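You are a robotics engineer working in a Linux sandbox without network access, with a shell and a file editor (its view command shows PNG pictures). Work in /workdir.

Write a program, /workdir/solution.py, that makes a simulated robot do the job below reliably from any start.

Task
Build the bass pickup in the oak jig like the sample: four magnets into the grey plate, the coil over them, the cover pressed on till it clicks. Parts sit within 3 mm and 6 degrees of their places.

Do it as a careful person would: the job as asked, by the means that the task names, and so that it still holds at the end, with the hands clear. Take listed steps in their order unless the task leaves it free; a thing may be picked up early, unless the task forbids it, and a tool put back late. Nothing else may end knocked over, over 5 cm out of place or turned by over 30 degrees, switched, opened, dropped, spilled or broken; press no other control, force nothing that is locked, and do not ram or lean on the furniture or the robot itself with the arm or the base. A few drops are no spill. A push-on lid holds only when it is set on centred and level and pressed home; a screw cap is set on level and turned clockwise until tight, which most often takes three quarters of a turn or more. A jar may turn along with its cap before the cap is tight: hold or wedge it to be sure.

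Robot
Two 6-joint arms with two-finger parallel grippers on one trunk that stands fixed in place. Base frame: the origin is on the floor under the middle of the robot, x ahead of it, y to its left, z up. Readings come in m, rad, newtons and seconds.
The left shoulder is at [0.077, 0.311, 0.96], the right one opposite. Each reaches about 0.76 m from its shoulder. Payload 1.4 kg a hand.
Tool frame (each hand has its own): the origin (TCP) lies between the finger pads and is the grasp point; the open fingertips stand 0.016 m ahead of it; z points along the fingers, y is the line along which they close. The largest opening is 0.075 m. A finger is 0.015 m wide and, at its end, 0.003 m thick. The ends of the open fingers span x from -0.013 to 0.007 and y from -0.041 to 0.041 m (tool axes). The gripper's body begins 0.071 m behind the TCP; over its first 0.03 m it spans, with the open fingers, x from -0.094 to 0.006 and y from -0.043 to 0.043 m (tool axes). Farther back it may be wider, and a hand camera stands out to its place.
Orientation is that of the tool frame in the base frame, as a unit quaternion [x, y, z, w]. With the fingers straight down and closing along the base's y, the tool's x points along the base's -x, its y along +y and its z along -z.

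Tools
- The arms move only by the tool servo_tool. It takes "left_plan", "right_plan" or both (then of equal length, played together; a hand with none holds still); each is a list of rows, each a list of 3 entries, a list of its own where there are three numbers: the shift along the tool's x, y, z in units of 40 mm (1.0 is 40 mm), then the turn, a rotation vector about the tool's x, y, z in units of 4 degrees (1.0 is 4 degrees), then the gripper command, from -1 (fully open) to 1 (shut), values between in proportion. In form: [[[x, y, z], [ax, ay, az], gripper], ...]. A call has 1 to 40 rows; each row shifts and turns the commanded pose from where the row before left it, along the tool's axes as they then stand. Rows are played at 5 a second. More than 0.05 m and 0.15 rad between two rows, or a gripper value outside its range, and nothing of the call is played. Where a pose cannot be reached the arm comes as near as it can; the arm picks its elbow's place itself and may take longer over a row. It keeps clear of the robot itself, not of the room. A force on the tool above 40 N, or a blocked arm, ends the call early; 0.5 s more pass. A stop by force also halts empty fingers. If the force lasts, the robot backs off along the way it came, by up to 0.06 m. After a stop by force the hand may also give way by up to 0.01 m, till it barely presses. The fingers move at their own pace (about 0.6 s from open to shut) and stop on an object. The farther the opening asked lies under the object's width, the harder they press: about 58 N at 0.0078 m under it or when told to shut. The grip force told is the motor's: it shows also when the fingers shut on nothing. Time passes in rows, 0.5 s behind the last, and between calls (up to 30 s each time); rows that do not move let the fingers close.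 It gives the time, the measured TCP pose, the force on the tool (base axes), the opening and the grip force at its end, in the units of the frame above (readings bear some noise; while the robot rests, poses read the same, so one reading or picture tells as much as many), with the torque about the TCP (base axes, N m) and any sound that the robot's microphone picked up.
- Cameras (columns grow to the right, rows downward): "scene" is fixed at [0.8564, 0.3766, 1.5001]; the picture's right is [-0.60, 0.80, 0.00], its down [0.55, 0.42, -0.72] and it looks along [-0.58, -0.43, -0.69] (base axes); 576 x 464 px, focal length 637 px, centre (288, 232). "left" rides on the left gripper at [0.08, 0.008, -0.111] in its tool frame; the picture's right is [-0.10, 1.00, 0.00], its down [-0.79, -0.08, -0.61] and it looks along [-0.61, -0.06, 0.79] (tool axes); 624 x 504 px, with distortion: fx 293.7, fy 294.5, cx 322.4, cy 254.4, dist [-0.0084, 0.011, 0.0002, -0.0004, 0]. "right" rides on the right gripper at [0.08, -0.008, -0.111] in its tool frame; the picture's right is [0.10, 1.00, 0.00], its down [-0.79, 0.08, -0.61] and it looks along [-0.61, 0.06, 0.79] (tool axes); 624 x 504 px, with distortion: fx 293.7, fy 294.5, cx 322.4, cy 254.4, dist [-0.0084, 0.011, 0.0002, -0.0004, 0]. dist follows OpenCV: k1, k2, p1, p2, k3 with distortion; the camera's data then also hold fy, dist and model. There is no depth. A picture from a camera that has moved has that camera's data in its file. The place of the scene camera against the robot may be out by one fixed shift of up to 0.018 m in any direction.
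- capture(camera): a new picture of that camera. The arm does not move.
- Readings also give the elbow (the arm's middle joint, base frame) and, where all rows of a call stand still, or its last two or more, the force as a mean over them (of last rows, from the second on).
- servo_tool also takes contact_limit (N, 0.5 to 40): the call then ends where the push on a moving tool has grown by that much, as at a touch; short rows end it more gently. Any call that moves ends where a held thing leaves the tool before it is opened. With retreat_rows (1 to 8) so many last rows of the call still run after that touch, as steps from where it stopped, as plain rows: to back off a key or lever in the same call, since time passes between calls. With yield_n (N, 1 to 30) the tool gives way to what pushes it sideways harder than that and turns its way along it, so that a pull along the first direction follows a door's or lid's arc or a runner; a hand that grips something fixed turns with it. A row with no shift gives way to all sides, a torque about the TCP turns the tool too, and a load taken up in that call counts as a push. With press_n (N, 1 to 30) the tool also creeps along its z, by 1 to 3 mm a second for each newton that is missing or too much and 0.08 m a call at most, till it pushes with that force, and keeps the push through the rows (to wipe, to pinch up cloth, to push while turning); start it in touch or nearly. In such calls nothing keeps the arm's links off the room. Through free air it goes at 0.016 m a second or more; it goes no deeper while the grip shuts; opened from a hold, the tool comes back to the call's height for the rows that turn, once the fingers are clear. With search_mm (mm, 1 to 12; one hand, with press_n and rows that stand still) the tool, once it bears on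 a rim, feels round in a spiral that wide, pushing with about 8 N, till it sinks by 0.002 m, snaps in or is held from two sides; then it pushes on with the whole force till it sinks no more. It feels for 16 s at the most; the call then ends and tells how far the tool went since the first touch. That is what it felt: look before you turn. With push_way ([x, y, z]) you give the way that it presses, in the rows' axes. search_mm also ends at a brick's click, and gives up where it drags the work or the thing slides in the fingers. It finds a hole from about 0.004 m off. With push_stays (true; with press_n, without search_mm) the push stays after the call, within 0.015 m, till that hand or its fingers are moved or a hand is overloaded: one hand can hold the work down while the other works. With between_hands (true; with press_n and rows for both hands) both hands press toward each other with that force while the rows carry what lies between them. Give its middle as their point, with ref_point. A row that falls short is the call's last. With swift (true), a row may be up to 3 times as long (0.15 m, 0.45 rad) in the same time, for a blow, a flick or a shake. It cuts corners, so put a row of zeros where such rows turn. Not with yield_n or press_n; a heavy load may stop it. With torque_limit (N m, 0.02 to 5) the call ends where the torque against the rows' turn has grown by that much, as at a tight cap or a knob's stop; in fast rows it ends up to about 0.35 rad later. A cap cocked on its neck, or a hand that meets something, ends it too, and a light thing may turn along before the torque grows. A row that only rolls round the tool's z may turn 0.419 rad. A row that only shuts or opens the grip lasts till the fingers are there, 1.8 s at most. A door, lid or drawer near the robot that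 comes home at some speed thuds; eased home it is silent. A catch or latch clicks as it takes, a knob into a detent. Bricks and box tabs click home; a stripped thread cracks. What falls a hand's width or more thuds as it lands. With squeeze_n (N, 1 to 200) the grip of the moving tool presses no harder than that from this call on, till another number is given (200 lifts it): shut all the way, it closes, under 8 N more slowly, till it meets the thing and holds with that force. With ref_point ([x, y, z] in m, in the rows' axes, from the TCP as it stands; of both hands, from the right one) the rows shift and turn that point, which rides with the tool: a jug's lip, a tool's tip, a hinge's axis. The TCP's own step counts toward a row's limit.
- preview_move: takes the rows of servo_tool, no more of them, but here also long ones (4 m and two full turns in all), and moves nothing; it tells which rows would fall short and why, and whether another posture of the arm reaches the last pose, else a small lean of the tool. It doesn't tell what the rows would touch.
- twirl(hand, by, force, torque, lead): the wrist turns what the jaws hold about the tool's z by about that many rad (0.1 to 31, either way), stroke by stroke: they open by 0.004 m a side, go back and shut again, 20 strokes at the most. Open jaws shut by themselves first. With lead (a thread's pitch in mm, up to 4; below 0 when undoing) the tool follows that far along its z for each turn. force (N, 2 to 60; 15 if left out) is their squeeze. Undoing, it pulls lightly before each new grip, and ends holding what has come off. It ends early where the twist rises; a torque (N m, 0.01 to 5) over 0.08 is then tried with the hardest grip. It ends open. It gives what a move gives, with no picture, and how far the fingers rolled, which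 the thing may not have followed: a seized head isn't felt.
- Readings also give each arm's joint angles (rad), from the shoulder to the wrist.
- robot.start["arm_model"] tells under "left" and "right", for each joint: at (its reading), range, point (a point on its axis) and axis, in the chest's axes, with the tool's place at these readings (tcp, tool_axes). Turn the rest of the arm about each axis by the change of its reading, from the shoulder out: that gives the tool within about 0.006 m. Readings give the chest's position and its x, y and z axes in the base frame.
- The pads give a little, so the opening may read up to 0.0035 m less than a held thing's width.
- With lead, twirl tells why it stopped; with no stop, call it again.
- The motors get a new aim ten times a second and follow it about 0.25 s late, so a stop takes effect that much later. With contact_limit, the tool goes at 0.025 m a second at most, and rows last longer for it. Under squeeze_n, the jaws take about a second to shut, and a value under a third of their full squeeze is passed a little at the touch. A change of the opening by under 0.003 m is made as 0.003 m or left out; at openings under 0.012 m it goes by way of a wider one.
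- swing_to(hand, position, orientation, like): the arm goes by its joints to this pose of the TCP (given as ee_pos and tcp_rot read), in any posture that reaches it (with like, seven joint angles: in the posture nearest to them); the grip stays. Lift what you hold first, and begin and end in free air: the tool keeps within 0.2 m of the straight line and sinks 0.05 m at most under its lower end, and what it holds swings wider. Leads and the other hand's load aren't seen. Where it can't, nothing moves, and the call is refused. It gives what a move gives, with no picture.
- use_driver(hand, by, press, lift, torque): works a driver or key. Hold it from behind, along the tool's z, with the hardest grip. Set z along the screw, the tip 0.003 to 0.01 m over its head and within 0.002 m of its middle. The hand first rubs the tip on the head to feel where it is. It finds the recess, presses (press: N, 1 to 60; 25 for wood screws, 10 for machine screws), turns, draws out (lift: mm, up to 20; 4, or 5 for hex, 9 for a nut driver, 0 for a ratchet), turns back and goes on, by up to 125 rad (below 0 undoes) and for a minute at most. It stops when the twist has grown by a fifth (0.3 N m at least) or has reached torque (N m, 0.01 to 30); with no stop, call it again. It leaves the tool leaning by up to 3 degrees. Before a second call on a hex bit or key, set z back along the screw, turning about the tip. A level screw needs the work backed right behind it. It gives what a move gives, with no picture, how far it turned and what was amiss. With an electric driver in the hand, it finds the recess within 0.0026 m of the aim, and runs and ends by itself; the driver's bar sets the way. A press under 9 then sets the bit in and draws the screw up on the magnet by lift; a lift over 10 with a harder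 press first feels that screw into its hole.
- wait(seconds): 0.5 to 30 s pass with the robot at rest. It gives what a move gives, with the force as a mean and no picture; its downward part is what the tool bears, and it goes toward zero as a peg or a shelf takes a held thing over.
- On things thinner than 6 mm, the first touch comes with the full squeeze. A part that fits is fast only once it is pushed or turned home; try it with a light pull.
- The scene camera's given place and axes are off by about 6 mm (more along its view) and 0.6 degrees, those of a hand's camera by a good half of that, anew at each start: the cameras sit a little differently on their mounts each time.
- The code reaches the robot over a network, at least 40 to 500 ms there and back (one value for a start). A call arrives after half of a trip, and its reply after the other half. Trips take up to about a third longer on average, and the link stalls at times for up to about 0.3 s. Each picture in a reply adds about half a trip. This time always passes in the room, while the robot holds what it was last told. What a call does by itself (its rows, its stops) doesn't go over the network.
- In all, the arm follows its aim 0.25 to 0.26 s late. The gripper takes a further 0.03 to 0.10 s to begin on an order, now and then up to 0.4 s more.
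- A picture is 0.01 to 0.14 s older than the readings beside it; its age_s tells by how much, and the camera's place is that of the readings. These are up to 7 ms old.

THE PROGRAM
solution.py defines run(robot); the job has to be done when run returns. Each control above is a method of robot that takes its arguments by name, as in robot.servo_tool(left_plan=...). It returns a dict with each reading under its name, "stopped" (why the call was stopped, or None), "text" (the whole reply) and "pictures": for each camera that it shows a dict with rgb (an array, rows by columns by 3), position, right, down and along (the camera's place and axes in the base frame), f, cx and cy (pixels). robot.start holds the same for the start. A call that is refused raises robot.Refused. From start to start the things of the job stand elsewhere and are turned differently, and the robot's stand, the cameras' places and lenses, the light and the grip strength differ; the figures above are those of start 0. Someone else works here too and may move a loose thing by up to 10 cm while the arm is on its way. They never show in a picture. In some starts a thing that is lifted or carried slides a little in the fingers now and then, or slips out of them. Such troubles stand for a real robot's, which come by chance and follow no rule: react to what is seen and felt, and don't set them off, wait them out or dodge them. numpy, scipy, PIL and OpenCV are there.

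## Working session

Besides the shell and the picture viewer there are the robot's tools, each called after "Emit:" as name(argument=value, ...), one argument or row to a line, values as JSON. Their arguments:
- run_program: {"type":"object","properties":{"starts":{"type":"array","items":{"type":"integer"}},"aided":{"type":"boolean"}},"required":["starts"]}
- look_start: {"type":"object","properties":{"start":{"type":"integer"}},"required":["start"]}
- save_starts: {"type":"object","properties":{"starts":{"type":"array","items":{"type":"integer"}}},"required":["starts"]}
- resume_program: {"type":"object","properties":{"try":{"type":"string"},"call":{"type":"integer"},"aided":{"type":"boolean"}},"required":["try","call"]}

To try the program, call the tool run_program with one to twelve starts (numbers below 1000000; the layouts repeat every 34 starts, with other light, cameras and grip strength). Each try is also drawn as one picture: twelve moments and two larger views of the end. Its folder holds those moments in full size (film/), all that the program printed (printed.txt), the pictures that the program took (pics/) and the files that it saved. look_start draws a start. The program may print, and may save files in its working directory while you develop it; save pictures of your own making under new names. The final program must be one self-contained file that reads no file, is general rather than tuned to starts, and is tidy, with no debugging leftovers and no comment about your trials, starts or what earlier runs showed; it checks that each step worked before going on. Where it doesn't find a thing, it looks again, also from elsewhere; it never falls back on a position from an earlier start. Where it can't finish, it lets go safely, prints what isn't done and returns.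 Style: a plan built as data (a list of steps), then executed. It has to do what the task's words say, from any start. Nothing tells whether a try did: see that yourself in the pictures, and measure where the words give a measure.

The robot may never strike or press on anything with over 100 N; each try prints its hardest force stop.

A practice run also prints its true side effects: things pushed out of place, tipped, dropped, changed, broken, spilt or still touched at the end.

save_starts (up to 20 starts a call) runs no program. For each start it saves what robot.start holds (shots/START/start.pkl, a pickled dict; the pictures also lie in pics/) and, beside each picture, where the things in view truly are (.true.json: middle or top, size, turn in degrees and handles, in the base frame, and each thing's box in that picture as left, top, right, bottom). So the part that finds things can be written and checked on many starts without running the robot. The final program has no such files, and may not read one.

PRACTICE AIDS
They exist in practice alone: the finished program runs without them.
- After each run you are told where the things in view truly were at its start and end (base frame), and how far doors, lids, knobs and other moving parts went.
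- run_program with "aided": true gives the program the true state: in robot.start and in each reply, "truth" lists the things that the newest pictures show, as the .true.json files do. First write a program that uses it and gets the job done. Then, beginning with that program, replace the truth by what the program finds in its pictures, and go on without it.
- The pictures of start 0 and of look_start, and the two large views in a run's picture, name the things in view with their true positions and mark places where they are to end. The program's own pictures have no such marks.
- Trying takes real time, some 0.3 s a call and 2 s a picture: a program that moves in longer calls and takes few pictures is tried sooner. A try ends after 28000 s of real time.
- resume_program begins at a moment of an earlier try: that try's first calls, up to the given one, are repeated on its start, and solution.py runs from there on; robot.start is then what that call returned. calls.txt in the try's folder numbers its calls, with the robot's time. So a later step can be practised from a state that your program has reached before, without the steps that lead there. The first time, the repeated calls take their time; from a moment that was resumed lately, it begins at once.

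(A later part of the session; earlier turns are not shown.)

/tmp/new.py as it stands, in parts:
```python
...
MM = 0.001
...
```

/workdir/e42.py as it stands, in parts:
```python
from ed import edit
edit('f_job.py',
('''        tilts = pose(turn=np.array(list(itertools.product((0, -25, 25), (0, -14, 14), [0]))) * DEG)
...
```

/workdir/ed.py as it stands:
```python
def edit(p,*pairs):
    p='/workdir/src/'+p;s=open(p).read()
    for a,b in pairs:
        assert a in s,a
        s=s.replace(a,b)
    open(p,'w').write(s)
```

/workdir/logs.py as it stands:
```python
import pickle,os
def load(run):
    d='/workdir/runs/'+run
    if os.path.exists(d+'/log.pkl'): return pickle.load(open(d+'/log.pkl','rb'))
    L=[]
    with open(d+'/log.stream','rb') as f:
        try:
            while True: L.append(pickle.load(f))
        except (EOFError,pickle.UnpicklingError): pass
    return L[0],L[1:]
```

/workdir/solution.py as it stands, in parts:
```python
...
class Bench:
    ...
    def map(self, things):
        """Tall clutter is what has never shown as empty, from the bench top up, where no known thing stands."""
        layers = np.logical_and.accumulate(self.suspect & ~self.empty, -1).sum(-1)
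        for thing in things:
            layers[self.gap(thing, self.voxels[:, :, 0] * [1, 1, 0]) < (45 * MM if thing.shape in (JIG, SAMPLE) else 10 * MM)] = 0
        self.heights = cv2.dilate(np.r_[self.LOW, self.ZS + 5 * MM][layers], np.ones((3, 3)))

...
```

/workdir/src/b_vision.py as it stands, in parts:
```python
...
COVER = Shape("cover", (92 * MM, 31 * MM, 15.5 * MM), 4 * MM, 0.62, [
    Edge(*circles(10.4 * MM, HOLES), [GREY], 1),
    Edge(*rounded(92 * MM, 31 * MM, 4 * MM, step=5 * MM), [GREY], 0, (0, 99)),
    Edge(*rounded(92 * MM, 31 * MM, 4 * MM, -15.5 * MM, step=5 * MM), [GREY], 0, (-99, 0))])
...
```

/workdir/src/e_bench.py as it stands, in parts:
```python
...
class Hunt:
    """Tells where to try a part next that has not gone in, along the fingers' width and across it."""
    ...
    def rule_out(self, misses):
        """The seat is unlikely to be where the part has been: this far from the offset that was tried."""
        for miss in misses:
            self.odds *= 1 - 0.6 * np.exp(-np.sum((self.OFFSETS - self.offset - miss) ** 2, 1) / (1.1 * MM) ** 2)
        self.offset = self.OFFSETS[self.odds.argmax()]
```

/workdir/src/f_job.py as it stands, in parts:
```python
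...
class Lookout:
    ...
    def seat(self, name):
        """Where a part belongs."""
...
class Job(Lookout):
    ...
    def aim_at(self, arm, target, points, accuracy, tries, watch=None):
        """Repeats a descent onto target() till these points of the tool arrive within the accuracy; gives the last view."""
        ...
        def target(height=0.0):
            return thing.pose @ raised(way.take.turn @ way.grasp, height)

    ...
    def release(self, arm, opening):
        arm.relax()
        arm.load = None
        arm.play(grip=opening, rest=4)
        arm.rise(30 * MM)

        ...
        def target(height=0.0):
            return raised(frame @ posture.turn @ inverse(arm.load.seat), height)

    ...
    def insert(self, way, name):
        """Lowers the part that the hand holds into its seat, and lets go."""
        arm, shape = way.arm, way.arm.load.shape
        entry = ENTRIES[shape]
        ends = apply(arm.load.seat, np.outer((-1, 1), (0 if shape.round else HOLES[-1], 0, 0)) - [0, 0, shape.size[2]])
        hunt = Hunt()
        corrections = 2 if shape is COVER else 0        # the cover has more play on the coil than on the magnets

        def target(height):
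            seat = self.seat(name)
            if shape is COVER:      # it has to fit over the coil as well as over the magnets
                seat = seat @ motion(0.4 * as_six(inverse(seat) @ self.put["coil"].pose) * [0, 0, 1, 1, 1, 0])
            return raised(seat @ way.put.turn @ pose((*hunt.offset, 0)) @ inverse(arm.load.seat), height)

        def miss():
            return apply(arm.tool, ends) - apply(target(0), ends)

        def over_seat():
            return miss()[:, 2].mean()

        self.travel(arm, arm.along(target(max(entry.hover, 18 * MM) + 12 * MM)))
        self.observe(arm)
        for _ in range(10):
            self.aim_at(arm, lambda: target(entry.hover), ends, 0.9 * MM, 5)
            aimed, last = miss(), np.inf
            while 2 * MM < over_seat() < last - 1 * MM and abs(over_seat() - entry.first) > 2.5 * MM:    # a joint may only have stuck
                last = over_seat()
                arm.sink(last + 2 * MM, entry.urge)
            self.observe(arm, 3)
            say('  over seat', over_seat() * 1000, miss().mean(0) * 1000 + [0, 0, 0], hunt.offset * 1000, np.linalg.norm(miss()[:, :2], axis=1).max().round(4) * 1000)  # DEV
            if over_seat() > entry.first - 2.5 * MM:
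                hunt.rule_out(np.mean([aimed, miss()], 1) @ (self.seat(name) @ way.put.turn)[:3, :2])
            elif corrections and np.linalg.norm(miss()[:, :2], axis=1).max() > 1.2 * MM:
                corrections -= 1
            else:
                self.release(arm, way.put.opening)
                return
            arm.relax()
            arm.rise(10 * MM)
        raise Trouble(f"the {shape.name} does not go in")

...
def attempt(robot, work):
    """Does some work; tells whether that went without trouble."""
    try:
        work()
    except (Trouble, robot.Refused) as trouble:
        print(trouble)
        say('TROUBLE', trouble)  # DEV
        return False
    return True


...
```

```bash
cd /workdir && cat t21.py | head -20; sed -n 262,470p runs/040_start315/say.txt | cut -c1-130 | grep -v "^ *view\|^ *\[" | head -90
```

```text
import sys
from logs import load
st,L=load(sys.argv[1])
last=None
for i,x in enumerate(L):
    r=x[2]
    if x[0]=='capture' and isinstance(r,dict) and i+1>=int(sys.argv[2]):
        T=[t for t in r.get('truth',[]) if t['name'] in('rod magnet','copper coil','black pickup cover') and t['centre'][2]>0.82]
        s=' '.join('%s(%.1f,%.1f,%.1f t%.1f)'%(t['name'].split()[-1][:3],*[c*1000 for c in t['centre']],t['tilt']) for t in sorted(T,key=lambda t:(t['name'],t['centre'][1])))
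        if s!=last and (len(sys.argv)<4 or sys.argv[3] in s): print(i+1,s)
        last=s
  seat [ 0.63 -3.85 -3.16  0.05 -0.52 -1.07]
   #110 t=309.6 servo l 7  [0.4068, -0.0417, 0.8531] F [0.6, -1.4, -2.4] op 0.0079 53.1 
   #111 t=318.6 servo l 40  [0.5413, 0.0727, 0.872] F [-13.4, 0.6, -0.5] op 0.0079 52.9 
   #112 t=319.9 servo l 2  [0.5413, 0.0727, 0.8718] F [-4.4, 0.7, 0.3] op 0.0079 52.8 
   #113 capture left
     TRUE magnet [532, 60, 857] y44 t1
       jig seen 0.64 found 0.98 ok dc 12.3 [-9.6 15.6 -1.9  0.8  1.  -0.1] [ 87.2 542.2  28.7]
       cover seen 1.00 found 0.92 ok dc 3.9 [-0.8 -2.5 -0.5 -0.5  0.1 -0.5] [ 57.1 430.3  44.4]
   #114 t=322.0 servo l 2  [0.5426, 0.0745, 0.874] F [-1.9, -0.5, -2.7] op 0.0079 52.9 
   #115 t=324.3 servo l 7  [0.544, 0.0712, 0.8528] F [-0.5, 0.6, 2.7] op 0.0079 53.3 
   #116 capture left
     TRUE magnet [536, 61, 839] y45 t0
       jig seen 0.64 found 0.96 ok dc 4.8 [-9.1 13.9 -1.4 -0.1  0.1  0.6] [ 87.2 542.2  28.8]
       cover seen 1.00 found 0.98 ok dc 2.6 [ 2.2 -4.3 -1.4 -0.3 -0.1  0. ] [ 57.1 430.3  44.5]
  aim [1.19 1.23 1.13] 1.23 [  6.2   17.78   8.29 -12.16   6.36   3.92]
   #117 t=326.5 servo l 3  [0.5431, 0.0749, 0.8656] F [1.2, -0.9, -3.0] op 0.0079 53.4 
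   #118 t=328.8 servo l 7  [0.5422, 0.0709, 0.8489] F [0.5, 0.0, 1.1] op 0.0079 53.4 
   #119 capture left
     TRUE magnet [534, 61, 835] y45 t1
       jig seen 0.65 found 0.96 ok dc 6.0 [-6.1 13.1  0.2  0.6 -0.  -0.8] [ 87.2 542.2  28.8]
       cover seen 1.00 found 0.97 ok dc 3.2 [ 3.1 -4.4 -0.1 -0.4  0.  -0.4] [ 57.1 430.3  44.5]
  aim [-0.89  1.3  -2.53] 1.3 [  7.93  19.42   7.51 -10.78   6.48   4.69]
   #120 t=331.0 servo l 3  [0.5425, 0.0687, 0.872] F [-7.8, 1.9, -3.0] op 0.0079 53.3 
   #121 t=333.4 servo l 7  [0.5441, 0.0705, 0.8521] F [0.1, 0.1, 2.0] op 0.0079 52.9 
   #122 capture left
     TRUE magnet [535, 58, 838] y45 t0
       jig seen 0.62 found 0.95 ok dc 6.1 [-9.7 11.3  0.4  0.8 -0.1  0.3] [ 87.2 542.2  28.9]
       cover seen 1.00 found 0.98 ok dc 1.8 [ 0.1 -4.  -0.9 -0.3 -0.  -0.3] [ 57.1 430.3  44.6]
  aim [-0.37 -1.66  0.52] 1.66 [ -3.2   17.5    6.97 -11.55  -7.    -4.8 ]
   #123 t=335.6 servo l 3  [0.5404, 0.0692, 0.8662] F [1.2, -0.1, -2.5] op 0.0079 53.1 
   #124 t=337.9 servo l 7  [0.5426, 0.0721, 0.8491] F [-1.8, 0.0, 0.9] op 0.0079 52.7 
   #125 capture left
     TRUE magnet [533, 59, 835] y45 t1
       jig seen 0.64 found 0.96 ok dc 6.5 [-6.4 14.1  0.1  0.6 -0.2  0.7] [ 87.2 542.2  28.9]
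       cover seen 1.00 found 0.97 ok dc 2.4 [ 1.2 -3.2  0.  -0.3  0.   0.2] [ 57.1 430.3  44.6]
  aim [-1.76  0.04 -2.55] 1.76 [ -4.44  18.09   6.27 -10.15  -6.33  -4.72]
   #126 t=340.1 servo l 3  [0.5414, 0.0689, 0.8708] F [-2.9, 1.4, -1.7] op 0.0079 52.9 
   #127 t=342.5 servo l 7  [0.5444, 0.0705, 0.8529] F [0.5, -1.2, 2.5] op 0.0079 53.5 
   #128 capture left
     TRUE magnet [535, 58, 839] y44 t1
       jig seen 0.62 found 0.96 ok dc 4.9 [-7.5 13.2  1.5  0.4  0.1  0.4] [ 87.2 542.2  28.9]
       cover seen 1.00 found 0.97 ok dc 2.1 [ 0.5 -3.8 -0.2 -0.3 -0.1  0.2] [ 57.1 430.3  44.6]
  aim [-0.08 -1.67  1.14] 1.6700000000000002 [-4.75 19.96 -1.95 -4.86 -6.18 -4.83]
   #129 t=344.5 servo l 2  [0.544, 0.0703, 0.8504] F [-0.8, -0.3, 1.5] op 0.0079 53.1 
    sink 2.2 lag 0.2
   #130 t=345.9 servo l 2  [0.5445, 0.07, 0.8471] F [0.8, -0.3, 0.5] op 0.0079 53.2 
    sink 4.4 lag -1.5
   #131 t=347.2 servo l 2  [0.5444, 0.0702, 0.8454] F [-0.1, 0.5, 1.0] op 0.0079 53.5 
    sink 6.6 lag -0.7
   #132 t=348.5 servo l 2  [0.5445, 0.0703, 0.8449] F [1.0, -0.5, 3.0] op 0.0079 53.0 
    sink 8.8 lag 0.7
   #133 t=349.9 servo l 2  [0.5444, 0.0701, 0.8449] F [0.6, 0.4, 4.4] op 0.0079 53.1 
    sink 10.9 lag 2.5
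   #134 t=351.2 servo l 2  [0.5444, 0.0701, 0.8449] F [0.5, -0.1, 4.1] op 0.0079 52.9 
    sink 13.1 lag 4.7
   #135 capture left
     TRUE magnet [536, 58, 831] y45 t0 plate [535, 49, 817] y-90 t0
       jig seen 0.62 found 0.95 ok dc 4.3 [-7.9 12.7  3.1  1.  -0.5  0.8] [ 87.3 542.2  28.9]
       cover seen 1.00 found 0.97 ok dc 1.2 [ 3.2 -2.8  1.  -0.3  0.1 -0.1] [ 57.1 430.3  44.6]
  over seat 3.4540241793341586 [ 0.22 -1.43  3.45] [0. 0.] 1.4
   #136 t=353.1 swing l 0  [0.5445, 0.0698, 0.8454] F [1.8, 0.2, -0.5] op 0.0079 53.7 
   #137 t=355.4 servo l 7  [0.5427, 0.0705, 0.8473] F [0.7, -0.1, -2.6] op 0.0079 52.8 
   #138 t=356.7 servo l 2  [0.5429, 0.0678, 0.8722] F [8.5, -0.5, -0.8] op 0.0079 52.9 
   #139 t=359.1 servo l 7  [0.5445, 0.0706, 0.8512] F [-0.1, -0.4, 1.6] op 0.0079 52.8 
   #140 capture left
     TRUE magnet [536, 58, 837] y45 t1
       jig seen 0.63 found 0.96 ok dc -1.4 [-10.2  12.3   0.7   0.3  -0.    0.4] [ 87.2 542.2  28.9]
       cover seen 1.00 found 0.97 ok dc 1.2 [ 0.2 -2.8  0.1 -0.2 -0.1  0.1] [ 57.1 430.3  44.6]
  aim [ 0.38 -1.64 -0.32] 1.64 [ -6.03  14.91  10.06 -14.21  -5.88  -3.26]
   #141 t=361.3 servo l 3  [0.5421, 0.0684, 0.8668] F [-1.4, 1.3, -3.0] op 0.0079 52.8 
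   #142 t=363.6 servo l 7  [0.5435, 0.0738, 0.8525] F [-0.3, -0.6, 2.7] op 0.0079 53.6 
   #143 capture left
     TRUE magnet [534, 61, 838] y45 t1
       jig seen 0.66 found 0.97 ok dc -6.4 [-10.2  10.8  -1.2  -0.4  -0.1   0.6] [ 87.3 542.2  29. ]
       cover seen 1.00 found 0.96 ok dc 1.5 [ 1.4 -5.9 -1.9 -0.2 -0.1  0.1] [ 57.1 430.3  44.7]
  aim [-1.03  1.51  0.6 ] 1.51 [-7.87 17.52  3.83 -5.41 -6.41 -4.49]
   #144 t=365.8 servo l 3  [0.5392, 0.068, 0.8706] F [12.0, -1.3, -2.3] op 0.0079 52.9 
   #145 t=368.2 servo l 7  [0.5438, 0.0728, 0.8491] F [2.5, -0.9, 1.5] op 0.0079 53.2 
   #146 capture left
     TRUE magnet [535, 60, 835] y45 t1
       jig seen 0.64 found 0.96 ok dc -3.3 [-9.2 11.6 -1.2  0.1  0.2  0.2] [ 87.3 542.2  28.9]
       cover seen 1.00 found 0.97 ok dc 0.8 [ 3.  -3.2 -0.3 -0.2  0.  -0.1] [ 57.1 430.3  44.7]
  aim [-0.66  0.69 -3.07] 0.69 [-6.97 19.38  1.79 -7.63 -6.77 -5.48]
   #147 t=370.4 servo l 3  [0.5392, 0.0661, 0.8681] F [-1.2, 0.3, -2.9] op 0.0079 53.2 
   #148 t=372.8 servo l 7  [0.5446, 0.0723, 0.8523] F [-0.5, -0.2, 0.9] op 0.0079 52.7 
   #149 capture left
     TRUE magnet [536, 59, 838] y45 t1
       jig seen 0.63 found 0.94 ok dc 0.3 [-9.6 13.4 -1.1 -0.2  0.4  0.7] [ 87.3 542.2  28.9]
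       cover seen 1.00 found 0.98 ok dc 1.5 [-1.7 -2.6 -0.6 -0.2  0.   0.2] [ 57.1 430.3  44.6]
  aim [ 0.43 -0.01  0.33] 0.43 [-6.66 16.46  2.42 -8.52 -7.14 -5.6 ]
```

```bash
cd /workdir && python3 - <<'E'
from ed import edit
edit('f_job.py',
("""        hunt = Hunt()
        corrections = 2 if shape is COVER else 0        # the cover has more play on the coil than on the magnets
""","""        hunt = Hunt()
"""),
("""        for _ in range(10):
            self.aim_at(arm, lambda: target(entry.hover), ends, 0.9 * MM, 5)""","""        for attempt in range(10):
            self.aim_at(arm, lambda: target(entry.hover), ends, 0.9 * MM, 5)"""),
("""            if over_seat() > entry.first - 2.5 * MM:
                hunt.rule_out(np.mean([aimed, miss()], 1) @ (self.seat(name) @ way.put.turn)[:3, :2])
            elif corrections and np.linalg.norm(miss()[:, :2], axis=1).max() > 1.2 * MM:
                corrections -= 1
            else:
                self.release(arm, way.put.opening)
""","""            off_centre = shape is COVER and np.linalg.norm(miss()[:, :2], axis=1).max() > 1.2 * MM     # it has play on the coil
            if over_seat() > entry.first - 2.5 * MM:
                hunt.rule_out(np.mean([aimed, miss()], 1) @ (self.seat(name) @ way.put.turn)[:3, :2])
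            elif not off_centre or attempt > 2:
                self.release(arm, way.put.opening)
"""),
("""    except (Trouble, robot.Refused) as trouble:""","""    except (Trouble, robot.Refused, np.linalg.LinAlgError) as trouble:"""),
)
E
sed -i 's/for attempt in range(10):/for turn in range(10):/; s/elif not off_centre or attempt > 2:/elif not off_centre or turn > 2:/' src/f_job.py
grep -n "attempt" src/*.py; cat src/b_vision.py src/c_world.py
```

```text
src/f_job.py:401:        for attempt in range(tries):
src/f_job.py:407:            arm.learn(target(), 0.3 if close else 0.6 if attempt == 0 else 0.45)
src/f_job.py:680:def attempt(robot, work):
src/f_job.py:698:        if attempt(robot, step.work):
src/f_job.py:703:            attempt(robot, job.let_go)
src/f_job.py:704:            attempt(robot, job.withdraw)
src/f_job.py:707:        attempt(robot, job.recover)

# ---------------------------------------------------------------- shapes and pictures

GREY, BLUE, WARM, TINT = range(4)


@dataclass
class Edge:
    """A line of points where one of these colour channels steps; sign is that of the step along the normals, 0 for either."""
    points: np.ndarray
    normals: np.ndarray
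    channels: list
    sign: int
    slant: tuple = (-99, 99)    # it shows to rays that cross it outward by so much for each unit that they fall


def rounded(length, width, radius, z=0.0, x=0.0, step=3 * MM):
    """Points and outward normals round a level rectangle with round corners."""
    points, normals = [], []
    half = np.array([length, width]) / 2 - radius
    for quarter, corner in enumerate(half * [[1, 1], [-1, 1], [-1, -1], [1, -1]]):
        count = max(4, int(2 * radius / step)) if radius > 3.5 * MM else 0
        for angle in (quarter + (np.arange(count) + 0.5) / max(count, 1)) * np.pi / 2:
            normals.append([np.cos(angle), np.sin(angle)])
            points.append(corner)
        normal = np.array([-np.sin(quarter * np.pi / 2), np.cos(quarter * np.pi / 2)])
        side = 2 * half[quarter % 2]
        count = int(side / step)
        for run in (np.arange(count) + 0.5) / max(count, 1) * side:
            normals.append(normal)
            points.append(corner + run * np.array([-normal[1], normal[0]]))
    normals = np.pad(normals, ((0, 0), (0, 1)))
    return np.pad(points, ((0, 0), (0, 1))) + radius * normals + [x, 0, z], normals


def circles(diameter, places=(0,), heights=(0,), step=3 * MM):
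    rings = [rounded(diameter, diameter, diameter / 2, z, x, step) for x in places for z in heights]
    return np.vstack([ring[0] for ring in rings]), np.vstack([ring[1] for ring in rings])


class Shape:
    """A kind of thing.  Its frame lies in the middle of its top, x along its length, z up."""

    def __init__(self, name, size, corner, proof, edges):
        self.name, self.size, self.corner = name, np.array(size), corner
        self.proof = proof      # the share of its outline that has to show where it is expected
        self.round = size[0] == size[1]
        counts = [len(edge.points) for edge in edges]
        self.points = np.vstack([edge.points for edge in edges])
        self.normals = np.vstack([edge.normals for edge in edges])
        self.edges = edges
        self.line = np.repeat(range(len(edges)), counts)
        self.sign = np.repeat([edge.sign for edge in edges], counts)
        self.uses = np.repeat([np.isin(range(4), edge.channels) for edge in edges], counts, axis=0)
        self.slant = np.repeat([edge.slant for edge in edges], counts, axis=0).T
        self.shell = np.vstack([rounded(size[0], size[1], corner, z)[0] for z in (0, -size[2])])


JIG = Shape("jig", (130 * MM, 56 * MM, 21 * MM), 3 * MM, 0.62, [
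    Edge(*circles(10.2 * MM, HOLES), [GREY], 1),
    Edge(*rounded(96 * MM, 34 * MM, 3 * MM), [BLUE], -1),
    Edge(*rounded(130 * MM, 56 * MM, 3 * MM, -7.3 * MM, step=4 * MM), [WARM], -1, (0, 0.9)),
    Edge(*rounded(130 * MM, 56 * MM, 3 * MM, -20.5 * MM, step=4 * MM), [WARM], -1, (-99, 0))])
SAMPLE = Shape("sample", (98 * MM, 38 * MM, 29 * MM), 3 * MM, 0.62, [
    Edge(*circles(9.2 * MM, HOLES), [GREY], -1)])
MAGNET = Shape("magnet", (9.5 * MM, 9.5 * MM, 21 * MM), 4.75 * MM, 0.5, [
    Edge(*circles(9.3 * MM, heights=[-0.7 * MM], step=1.5 * MM), [GREY, TINT], -1)])
COIL = Shape("coil", (85 * MM, 25 * MM, 12 * MM), 10 * MM, 0.62, [
    Edge(*rounded(85 * MM, 25 * MM, 10 * MM), [BLUE], -1),
    Edge(*rounded(68 * MM, 11 * MM, 4 * MM), [BLUE], 1)])
COVER = Shape("cover", (92 * MM, 31 * MM, 15.5 * MM), 4 * MM, 0.62, [
    Edge(*circles(10.4 * MM, HOLES), [GREY], 1),
    Edge(*rounded(92 * MM, 31 * MM, 4 * MM, step=5 * MM), [GREY], 0, (0, 99)),
    Edge(*rounded(92 * MM, 31 * MM, 4 * MM, -15.5 * MM, step=5 * MM), [GREY], 0, (-99, 0))])
COVER_IN_JIG = Shape("cover", COVER.size, COVER.corner, 0.5, [
    Edge(*circles(11.2 * MM, HOLES), [GREY], 1),
    Edge(*rounded(92 * MM, 31 * MM, 4 * MM, step=4 * MM), [GREY, WARM], 1, (0, 99)),
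    Edge(*rounded(92 * MM, 31 * MM, 4 * MM, -15.5 * MM, step=4 * MM), [GREY, WARM], 1, (-99, 0))])
COVER_PLAY = pose(np.array(list(itertools.product((0, -3, 3), (0, -2, 2), [0]))) * MM)     # where it may lie, from its seat

# Corners of one finger in the tool frame with the hand shut, and the lines that its camera sees of it.
FINGER = np.array([[6.15, 2.65, 15.86], [6.41, 7.43, -11.91], [6.85, 26.95, -59.9],
                   [4.81, 0.22, 16.39], [-8.83, -0.31, 11.37], [-44.02, 1.76, -28.8]]) * MM
FINGER_LINES = ((0, 1, 8), (1, 2, 16), (3, 0, 2), (4, 3, 3), (5, 4, 16))
FINGER_ROOT = np.array([[7, 0, -66], [7, 38, -66], [-60, 0, -60], [-60, 30, -60]]) * MM
PALM_ROW = 365              # below this row a hand camera sees only its own gripper


def fingers(opening):
    """The outline of both fingers as the camera on that hand sees it."""
    points, normals = [], []
    for side, (a, b, count) in itertools.product((1, -1), FINGER_LINES):
        start, end = (FINGER[[a, b]] + [0, opening / 2, 0]) * [1, side, 1]
        share = np.linspace(0.12, 0.88, count) if count > 2 else np.array([0.4, 0.6])
        normal = side * np.cross(end - start, start - [0.08, 0, -0.111])
        points.append(start + np.outer(share, end - start))
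        normals.append(np.tile(normal / np.linalg.norm(normal), (count, 1)))
    return Shape("fingers", (WIDE, WIDE / 2, WIDE), 0, 0.55, [Edge(np.vstack(points), np.vstack(normals), [BLUE], 1)])


@dataclass
class Sighting:
    """A shape fitted in a picture.  Moving it by a small motion m misfits by slope @ m + misfit."""
    pose: np.ndarray        # in the camera's frame
    slope: np.ndarray
    misfit: np.ndarray
    seen: float             # share of the outline that was in view
    found: float            # share of that which showed where it should


class Picture:
    """One camera picture with its lens.  All points are given in the camera's frame."""

    def __init__(self, data):
        self.rgb = data["rgb"]
        self.focal = np.array([data["f"], data.get("fy", data["f"])])
        self.centre = np.array([data["cx"], data["cy"]])
        self.bend = np.array(data.get("dist", np.zeros(5)))
        axes = np.array([data["right"], data["down"], data["along"]]).T
        self.told = pose(data["position"], Rotation.from_matrix(axes).as_rotvec())
        self.blocked = np.zeros(self.rgb.shape[:2], np.uint8)

    @property
    @functools.lru_cache(maxsize=3)
    def channels(self):
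        red, green, blue = cv2.split(self.rgb.astype(np.float32))
        return np.dstack([(red + green + blue) / 3, blue, red - blue, 100 * (red + 20) / (blue + 20)])

    def project(self, points):
        depth = np.maximum(points[..., 2], 0.01)
        x, y = points[..., 0] / depth, points[..., 1] / depth
        k1, k2, p1, p2, k3 = self.bend
        r2 = np.minimum(x * x + y * y, 4)
        gain = 1 + r2 * (k1 + r2 * (k2 + r2 * k3))
        return np.stack([x * gain + 2 * p1 * x * y + p2 * (r2 + 2 * x * x),
                         y * gain + 2 * p2 * x * y + p1 * (r2 + 2 * y * y)], -1) * self.focal + self.centre

    @staticmethod
    def sample(image, pixels, outside=0, blend=cv2.INTER_LINEAR):
        flat = pixels.reshape(-1, pixels.shape[-2], 2).astype(np.float32)
        return cv2.remap(image, flat, None, blend, borderValue=outside).reshape(pixels.shape[:-1] + image.shape[2:])

    def hidden(self, solids, margin=2):
        """A mask of what is blocked anyway and of what these convex solids cover."""
        mask = np.zeros_like(self.blocked)
        for solid in solids:
            cv2.fillConvexPoly(mask, cv2.convexHull(np.round(self.project(solid)).astype(np.int32)), 1)
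        mask[:2] = mask[-2:] = mask[:, :2] = mask[:, -2:] = 1
        return self.blocked | cv2.dilate(mask, cv2.getStructuringElement(cv2.MORPH_ELLIPSE, (2 * margin + 1,) * 2))

    def outline(self, shape, frame, mask):
        """Pixels and pixel normals of a shape's edge points, which of them face the camera and which are in view."""
        points = apply(frame, shape.points)
        normals = shape.normals @ frame[:3, :3].T
        along = np.cross(points if shape.name == "fingers" else frame[:3, 2], normals)
        pixels = self.project(points)
        run = self.project(points + 1e-4 * along) - pixels
        across = run[:, ::-1] * [1, -1] / np.maximum(np.linalg.norm(run, axis=1, keepdims=True), 1e-12)
        across *= np.sign(np.sum((self.project(points + 1e-4 * normals) - pixels) * across, 1, keepdims=True))
        slant = np.sum(points * normals, 1) / np.maximum(np.abs(points @ frame[:3, 2]), 0.01)
        facing = (slant > shape.slant[0]) & (slant < shape.slant[1])
        return pixels, across, facing, facing & (self.sample(mask, pixels, 1, cv2.INTER_NEAREST) == 0)

    def steps(self, shape, pixels, across, reach):
        """How far along each normal the expected step lies, and its height."""
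        run = np.arange(-reach - 1.5, reach + 1.51, 0.5)
        strip = (pixels[:, None] + run[:, None] * across[:, None]
                 + np.multiply.outer([-1, 0, 1], across[:, None, ::-1] * [1, -1]))
        profile = self.sample(self.channels, strip, 0, cv2.INTER_CUBIC).mean(0)
        rise = (profile[:, 4:] + profile[:, 3:-1] - profile[:, 1:-3] - profile[:, :-4]) / 3
        sign = shape.sign[:, None, None]
        rise = np.where(sign == 0, np.abs(rise), sign * rise)
        rise = np.where(shape.uses[:, None], rise, -np.inf).max(-1)
        peak = (rise[:, 1:-1] >= rise[:, :-2]) & (rise[:, 1:-1] >= rise[:, 2:])
        best = (rise[:, 1:-1] * peak * np.exp(-0.5 * (run[3:-3] / reach) ** 2)).argmax(1)
        rows = np.arange(len(best))
        before, top, after = (rise[rows, best + i] for i in range(3))
        offset = run[best + 3] + 0.5 * np.clip(0.5 * (before - after) / np.minimum(before - 2 * top + after, -1e-6), -1, 1)
        return offset, top * peak[rows, best]

    def fit(self, shape, frame, doubt, mask, reach=4.0, faint=4.0):
        """Fits a shape's outline, starting from a pose that is good to about `doubt` (a six-vector)."""
        lines = np.eye(shape.line.max() + 1)[shape.line]
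        nudges = motion(1e-5 * np.eye(6))
        start, widths = frame, np.zeros(lines.shape[1])
        for span in np.geomspace(reach, 1.5, 4):
            pixels, across, facing, visible = self.outline(shape, frame, mask)
            offset, height = self.steps(shape, pixels, across, np.ceil(span))
            used = visible & (height > faint)
            if used.sum() < 6:
                return Sighting(start, np.zeros((6, 6)), np.zeros(6), visible.sum() / facing.sum(), 0.0)
            moved = self.project(apply(frame @ nudges, shape.points))
            slope = np.c_[np.sum((moved - pixels) * across, -1).T / 1e-5, lines][used]
            firm = 1 / np.r_[doubt, np.full(len(widths), 0.4)]
            strayed = np.r_[as_six(inverse(start) @ frame), 0 * widths]
            change = np.r_[np.zeros(6), widths]
            for scale in span * np.array([1, 0.5, 0.3, 0.2, 0.2]):
                weight = 1 / np.hypot(1, (slope @ change - offset[used]) / scale) / max(0.45, span / 3)
                change = np.linalg.lstsq(np.vstack([slope * weight[:, None], np.diag(firm)]),
                                         np.r_[offset[used] * weight, -strayed * firm], rcond=None)[0]
            frame, widths = frame @ motion(change[:6]), change[6:]
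        misfit = slope @ change - offset[used]
        system = np.vstack([np.c_[slope[:, 6:], slope[:, :6], misfit] * weight[:, None],
                            np.c_[np.diag(firm[6:]), np.zeros((len(widths), 6)), widths * firm[6:]]])
        reduced = np.linalg.qr(system, mode="r")[len(widths):len(widths) + 6, len(widths):]
        return Sighting(frame, reduced[:, :6], reduced[:, 6], visible.sum() / facing.sum(),
                        np.sum(np.abs(misfit) < 0.6) / visible.sum())

    def shades(self, frame, *radii):
        """The brightness on rings round the origin of a frame."""
        return self.sample(self.channels, self.project(apply(frame, np.multiply.outer(radii, circles(10 * MM)[1]))))[..., GREY]

    def bright_disc(self, frame):
        """Whether an evenly bright spot lies here on an evenly darker ground, as a magnet's end does on the bench."""
        inner, outer = self.shades(frame, 1 * MM, 2.5 * MM), self.shades(frame, 7.5 * MM, 10 * MM)
        step = np.median(inner) - np.median(outer)
        return step > 0.2 * np.median(outer) and np.percentile(inner, 10) - np.percentile(outer, 90) > 0.65 * step

    def search(self, shape, frame, half, yaws, mask, scales=(1.0,), cell=1.25 * MM):
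        """Slides a shape's top outline over the plane of `frame`; gives (score, pose, scale), best first."""
        pad = int(0.6 * shape.size[0] / cell) + 3
        xs, ys = (np.arange(-n, n + 1) * cell for n in np.round(np.array(half) / cell).astype(int) + pad)
        pixels = self.project(apply(frame, np.stack(np.broadcast_arrays(xs, ys[:, None], 0.0), -1)))
        free = 1 - self.sample(mask, pixels, 1, cv2.INTER_NEAREST).astype(np.float32)
        if not free.any():
            return []
        top = np.flatnonzero((shape.points[:, 2] > -1 * MM) & (shape.sign != 0))
        plan = self.sample(self.channels, pixels)
        bearings = np.arange(16, dtype=np.float32)[:, None, None] * np.float32(np.pi / 8)
        fits = {}
        for channel in np.flatnonzero(shape.uses[top].any(0)):
            flat = cv2.GaussianBlur(np.log(plan[..., channel] + 20), (0, 0), 0.8)
            dx, dy = cv2.Sobel(flat, -1, 1, 0) / 8, cv2.Sobel(flat, -1, 0, 1) / 8
            size = np.hypot(dx, dy)
            cosine = (dx * np.cos(bearings) + dy * np.sin(bearings)) / (size + 1e-6)
            fits[channel] = cosine * cosine * cosine * (size / (size + 0.025) * free)
        slopes = {line: np.max([fits[channel] for channel in shape.edges[line].channels], 0) for line in set(shape.line[top])}
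        best = np.zeros((len(ys) - 2 * pad, len(xs) - 2 * pad), np.float32)
        choice = np.zeros(best.shape, int)
        options = list(itertools.product(yaws, scales))
        for index, (yaw, scale) in enumerate(options):
            turn = level((0, 0, 0), yaw)
            cells = np.round(apply(turn, shape.points[top])[:, :2] * scale / cell).astype(int) + pad
            normals = apply(turn, shape.normals[top]) * shape.sign[top, None]
            ways = np.round(np.arctan2(normals[:, 1], normals[:, 0]) * 8 / np.pi).astype(int) % 16
            total, count = np.zeros_like(best), np.zeros_like(best)
            for (column, row), way, line in zip(cells, ways, shape.line[top]):
                window = np.s_[row:row + best.shape[0], column:column + best.shape[1]]
                total += slopes[line][way][window]
                count += free[window]
            total /= np.maximum(count, 0.7 * len(top))
            choice[total > best] = index
            best = np.maximum(best, total)
        peaks = np.argwhere((best > 0.25) & (best == cv2.dilate(best, np.ones((9, 9)))))
        found = [(best[row, column], frame @ level((xs[column + pad], ys[row + pad], 0), options[choice[row, column]][0]),
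                  options[choice[row, column]][1]) for row, column in peaks]
        return sorted(found, key=lambda entry: -entry[0])


# ---------------------------------------------------------------- what is known of the arms and the parts

class Calibration:
    """How the true pose of one hand follows from its joint readings."""

    # Joint zeros, sag of the three lifting joints, play in the joints, the arm's foot, the tool's seat.
    ZERO, SAG, PLAY, FOOT, SEAT = np.s_[0:6], np.s_[6:9], np.s_[9:15], np.s_[15:21], np.s_[21:27]
    USUAL = np.r_[np.zeros(6), -0.015, -0.06, -0.08, np.array([2.8, 1.1, 0, 0, 1.6, 0]) * 1e-3, np.zeros(12)]
    DOUBT = np.r_[[0.04] * 6, 0.02, 0.035, 0.05, [0.001] * 6, [0.004] * 3, [2 * MM] * 3, [0.005] * 3, [1.5 * MM] * 3]

    def __init__(self, chain, mount):
        self.chain = chain
        self.mount = mount      # the camera in the tool frame
        self.errors = self.USUAL.copy()

    def levers(self, joints):
        """How much the wrist rises for a turn of each lifting joint."""
        tool, slope = self.chain.jacobian(joints)
        moves = adjoint(pose((0.043, 0, 0.13))) @ slope
        return (tool[..., None, 2, :3] @ moves[..., 3:, 1:4])[..., 0, :]

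    def bent(self, joints, pull):
        change = self.errors[self.ZERO] + self.errors[self.PLAY] * pull + 0 * joints
        change[..., 1:4] += self.errors[self.SAG] * self.levers(joints)
        return change

    def foot(self):
        origin = pose(self.chain.points[0])
        return origin @ motion(self.errors[self.FOOT]) @ inverse(origin)

    def tool(self, joints, pull=0.0):
        return self.foot() @ self.chain.forward(joints + self.bent(joints, pull)) @ motion(self.errors[self.SEAT])

    def slope(self, joints, pull):
        """The tool's motion in its own axes for a change of each error."""
        tool, turns = self.chain.jacobian(joints + self.bent(joints, pull))
        return np.concatenate([turns, turns[..., 1:4] * self.levers(joints)[..., None, :], turns * pull[..., None, :],
                               adjoint(inverse(tool) @ pose(self.chain.points[0])), np.eye(6) + 0 * turns], -1)

    def joints(self, tool, near=None, pull=0.0):
        """The readings at which the tool truly has this pose; NaN where it is out of reach."""
        true = self.chain.solve(inverse(self.foot()) @ tool @ inverse(motion(self.errors[self.SEAT])), near)
        known = np.nan_to_num(true)
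        return true - self.bent(known - self.bent(known, pull), pull)


class Thing:
    """Something that rests level at a known height, or askew where it has fallen."""

    def __init__(self, shape, frame, askew=False):
        self.shape, self.askew = shape, askew
        tilt = as_six(level((0, 0, 0), -yaw_of(frame)) @ frame)[:2] if askew else (0, 0)
        self.state = np.r_[tilt, yaw_of(frame), frame[:3, 3]]       # roll, pitch, yaw, x, y, z
        self.free = np.s_[:] if askew else np.s_[2:5]               # those of them that are measured

    @property
    def xy(self):
        return self.state[3:5]

    @property
    def top(self):
        return self.state[5]

    @property
    def pose(self):
        return level(self.state[3:], self.state[2]) @ pose(turn=self.state[:3] * [1, 1, 0])

    def slope(self):
        """Its motion in its own axes for a change of each measured part of its state."""
        slope = adjoint(inverse(self.pose) @ pose(self.state[3:]))
        slope[:, :2] = np.eye(6, 2)
        return slope[:, self.free]


class View:
    """A picture of a hand camera, the readings at that time, and the things measured in it."""

    def __init__(self, picture, calibration, joints, pull, loose=1.0):
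        self.picture, self.calibration, self.joints, self.pull = picture, calibration, joints, pull
        self.stray = np.zeros(6)    # what the calibration does not explain of this one pose
        self.doubt = loose * np.array([0.0015] * 3 + [0.4 * MM] * 3)
        self.sightings = {}
        self.hints = {}             # by shape, what a search of the whole picture gave

    @property
    def tool(self):
        return self.calibration.tool(self.joints, self.pull) @ motion(self.stray)

    @property
    def camera(self):
        return self.tool @ self.calibration.mount


class World:
    """Adjusts the calibrations and the places of the things to all views at once."""

    FIRST, LATEST = 12, 36      # how many of the first and of the latest views are kept
    ALIKE = 6                   # and how many from one posture

    def __init__(self):
        self.views = []
        self.cost = 0.0

    def adjust(self, rounds=3):
        views = [view for view in self.views if view.sightings]
        arms = list(dict.fromkeys(view.calibration for view in views))
        things = list(dict.fromkeys(thing for view in views for thing in view.sightings))
        blocks = ([(arm, arm.errors, arm.USUAL, arm.DOUBT) for arm in arms]
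                  + [(thing, thing.state[thing.free], thing.state[thing.free].copy(),
                      np.r_[1, 1, 0.01 if thing.shape.round else 1, 1, 1, 1][thing.free]) for thing in things]
                  + [(view, view.stray, 0, view.doubt) for view in views])
        ends = np.cumsum([0] + [len(block[1]) for block in blocks])
        span = {block[0]: np.arange(a, b) for block, a, b in zip(blocks, ends, ends[1:])}
        firm = 1 / np.concatenate([block[3] for block in blocks] or [[]])
        for _ in range(rounds if views else 0):
            strayed = np.concatenate([values - usual for _, values, usual, _ in blocks]) * firm
            matrix, pressure, cost = np.diag(firm ** 2), strayed * firm, strayed @ strayed
            frames, freedoms = {thing: thing.pose for thing in things}, {thing: thing.slope() for thing in things}
            for arm in arms:
                own = [view for view in views if view.calibration is arm]
                joints, pull, stray = (np.array(part) for part in zip(*((v.joints, v.pull, v.stray) for v in own)))
                tools, slopes = arm.tool(joints, pull) @ motion(stray), arm.slope(joints, pull)
                index, seen, sights = zip(*((i, *entry) for i, v in enumerate(own) for entry in v.sightings.items()))
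                in_tool = inverse(tools[list(index)]) @ np.array([frames[thing] for thing in seen])
                misses = as_six(inverse(arm.mount @ np.array([sight.pose for sight in sights])) @ in_tool)
                for i, thing, sight, miss, by_tool in zip(index, seen, sights, misses, -adjoint(inverse(in_tool))):
                    rows = sight.slope @ np.c_[by_tool @ slopes[i], freedoms[thing], by_tool]
                    misfit = sight.slope @ miss + sight.misfit
                    columns = np.r_[span[arm], span[thing], span[own[i]]]
                    matrix[np.ix_(columns, columns)] += rows.T @ rows
                    pressure[columns] += rows.T @ misfit
                    cost += misfit @ misfit
            step = -np.linalg.solve(matrix, pressure)
            self.cost = cost + step @ pressure
            for owner, values, _, _ in blocks:
                values += step[span[owner]]
            if np.abs(step).max() < 0.002:
                break

    def accept(self, view, thing, sighting, limit=40.0):
        """Takes a sighting in, unless it is a weak one that contradicts the others."""
        if view not in self.views:
            self.views.append(view)
            later = self.views[self.FIRST:]
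            alike = [other for other in later if other.calibration is view.calibration and np.abs(other.joints - view.joints).max() < 0.07]
            if len(alike) > self.ALIKE or len(later) > self.LATEST:
                self.views.remove((alike if len(alike) > self.ALIKE else later)[0])
                self.adjust()
        before, state, doubt = self.cost, thing.state.copy(), view.doubt
        earlier = {other: other.sightings[thing] for other in self.views if thing in other.sightings}
        anchored = any(other.shape is JIG for other in view.sightings)
        vague = sighting.slope * [0.02, 0.006, 0.002, 0.1 * MM, 0.1 * MM, 0.5 * MM]     # the shapes are not exact
        soften = np.linalg.inv(np.linalg.cholesky(np.eye(6) + vague @ vague.T))
        view.sightings[thing] = replace(sighting, slope=soften @ sighting.slope, misfit=soften @ sighting.misfit)
        self.adjust(5)
        if self.cost > before + limit and (sighting.found > 0.85 or sighting.found * sighting.seen > 0.6):
            say('       contradiction', thing.shape.name, anchored, round(self.cost - before))  # DEV
            if anchored:        # the part has been nudged
                for other in earlier:
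                    del other.sightings[thing]
            else:               # the arm has strayed more than usual
                view.doubt = 4 * doubt
            self.adjust(5)
        if self.cost < before + limit:
            return True
        del view.sightings[thing]
        for other, old in earlier.items():
            other.sightings[thing] = old
        view.stray[:], thing.state[:], view.doubt, self.cost = 0, state, doubt, before
        self.adjust(5)
        return False
```

```bash
cd /workdir && sed -i 's/        for attempt in range(tries):/        for turn in range(tries):/; s/0.6 if attempt == 0 else/0.6 if turn == 0 else/' src/f_job.py && cat > mkfinal.sh <<'E'
cat src/[a-g]_*.py | grep -v '# DEV$' > solution.py
python3 - <<'P'
import ast,re
s=open('solution.py').read()
ast.parse(s)
print(len(s.splitlines()),'lines; say:',len(re.findall(r'\bsay\(',s)),'DEV:',s.count('DEV'),'truth:',s.count('truth'),'open(',s.count('open('),'longest',max(map(len,s.splitlines())))
P
E
sh mkfinal.sh && cp solution.py old/sol_041.py && python3 -c "import solution" && grep -n "#" solution.py | cut -c1-170 | wc -l
```

```text
1609 lines; say: 0 DEV: 0 truth: 0 open( 0 longest 141
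73
```

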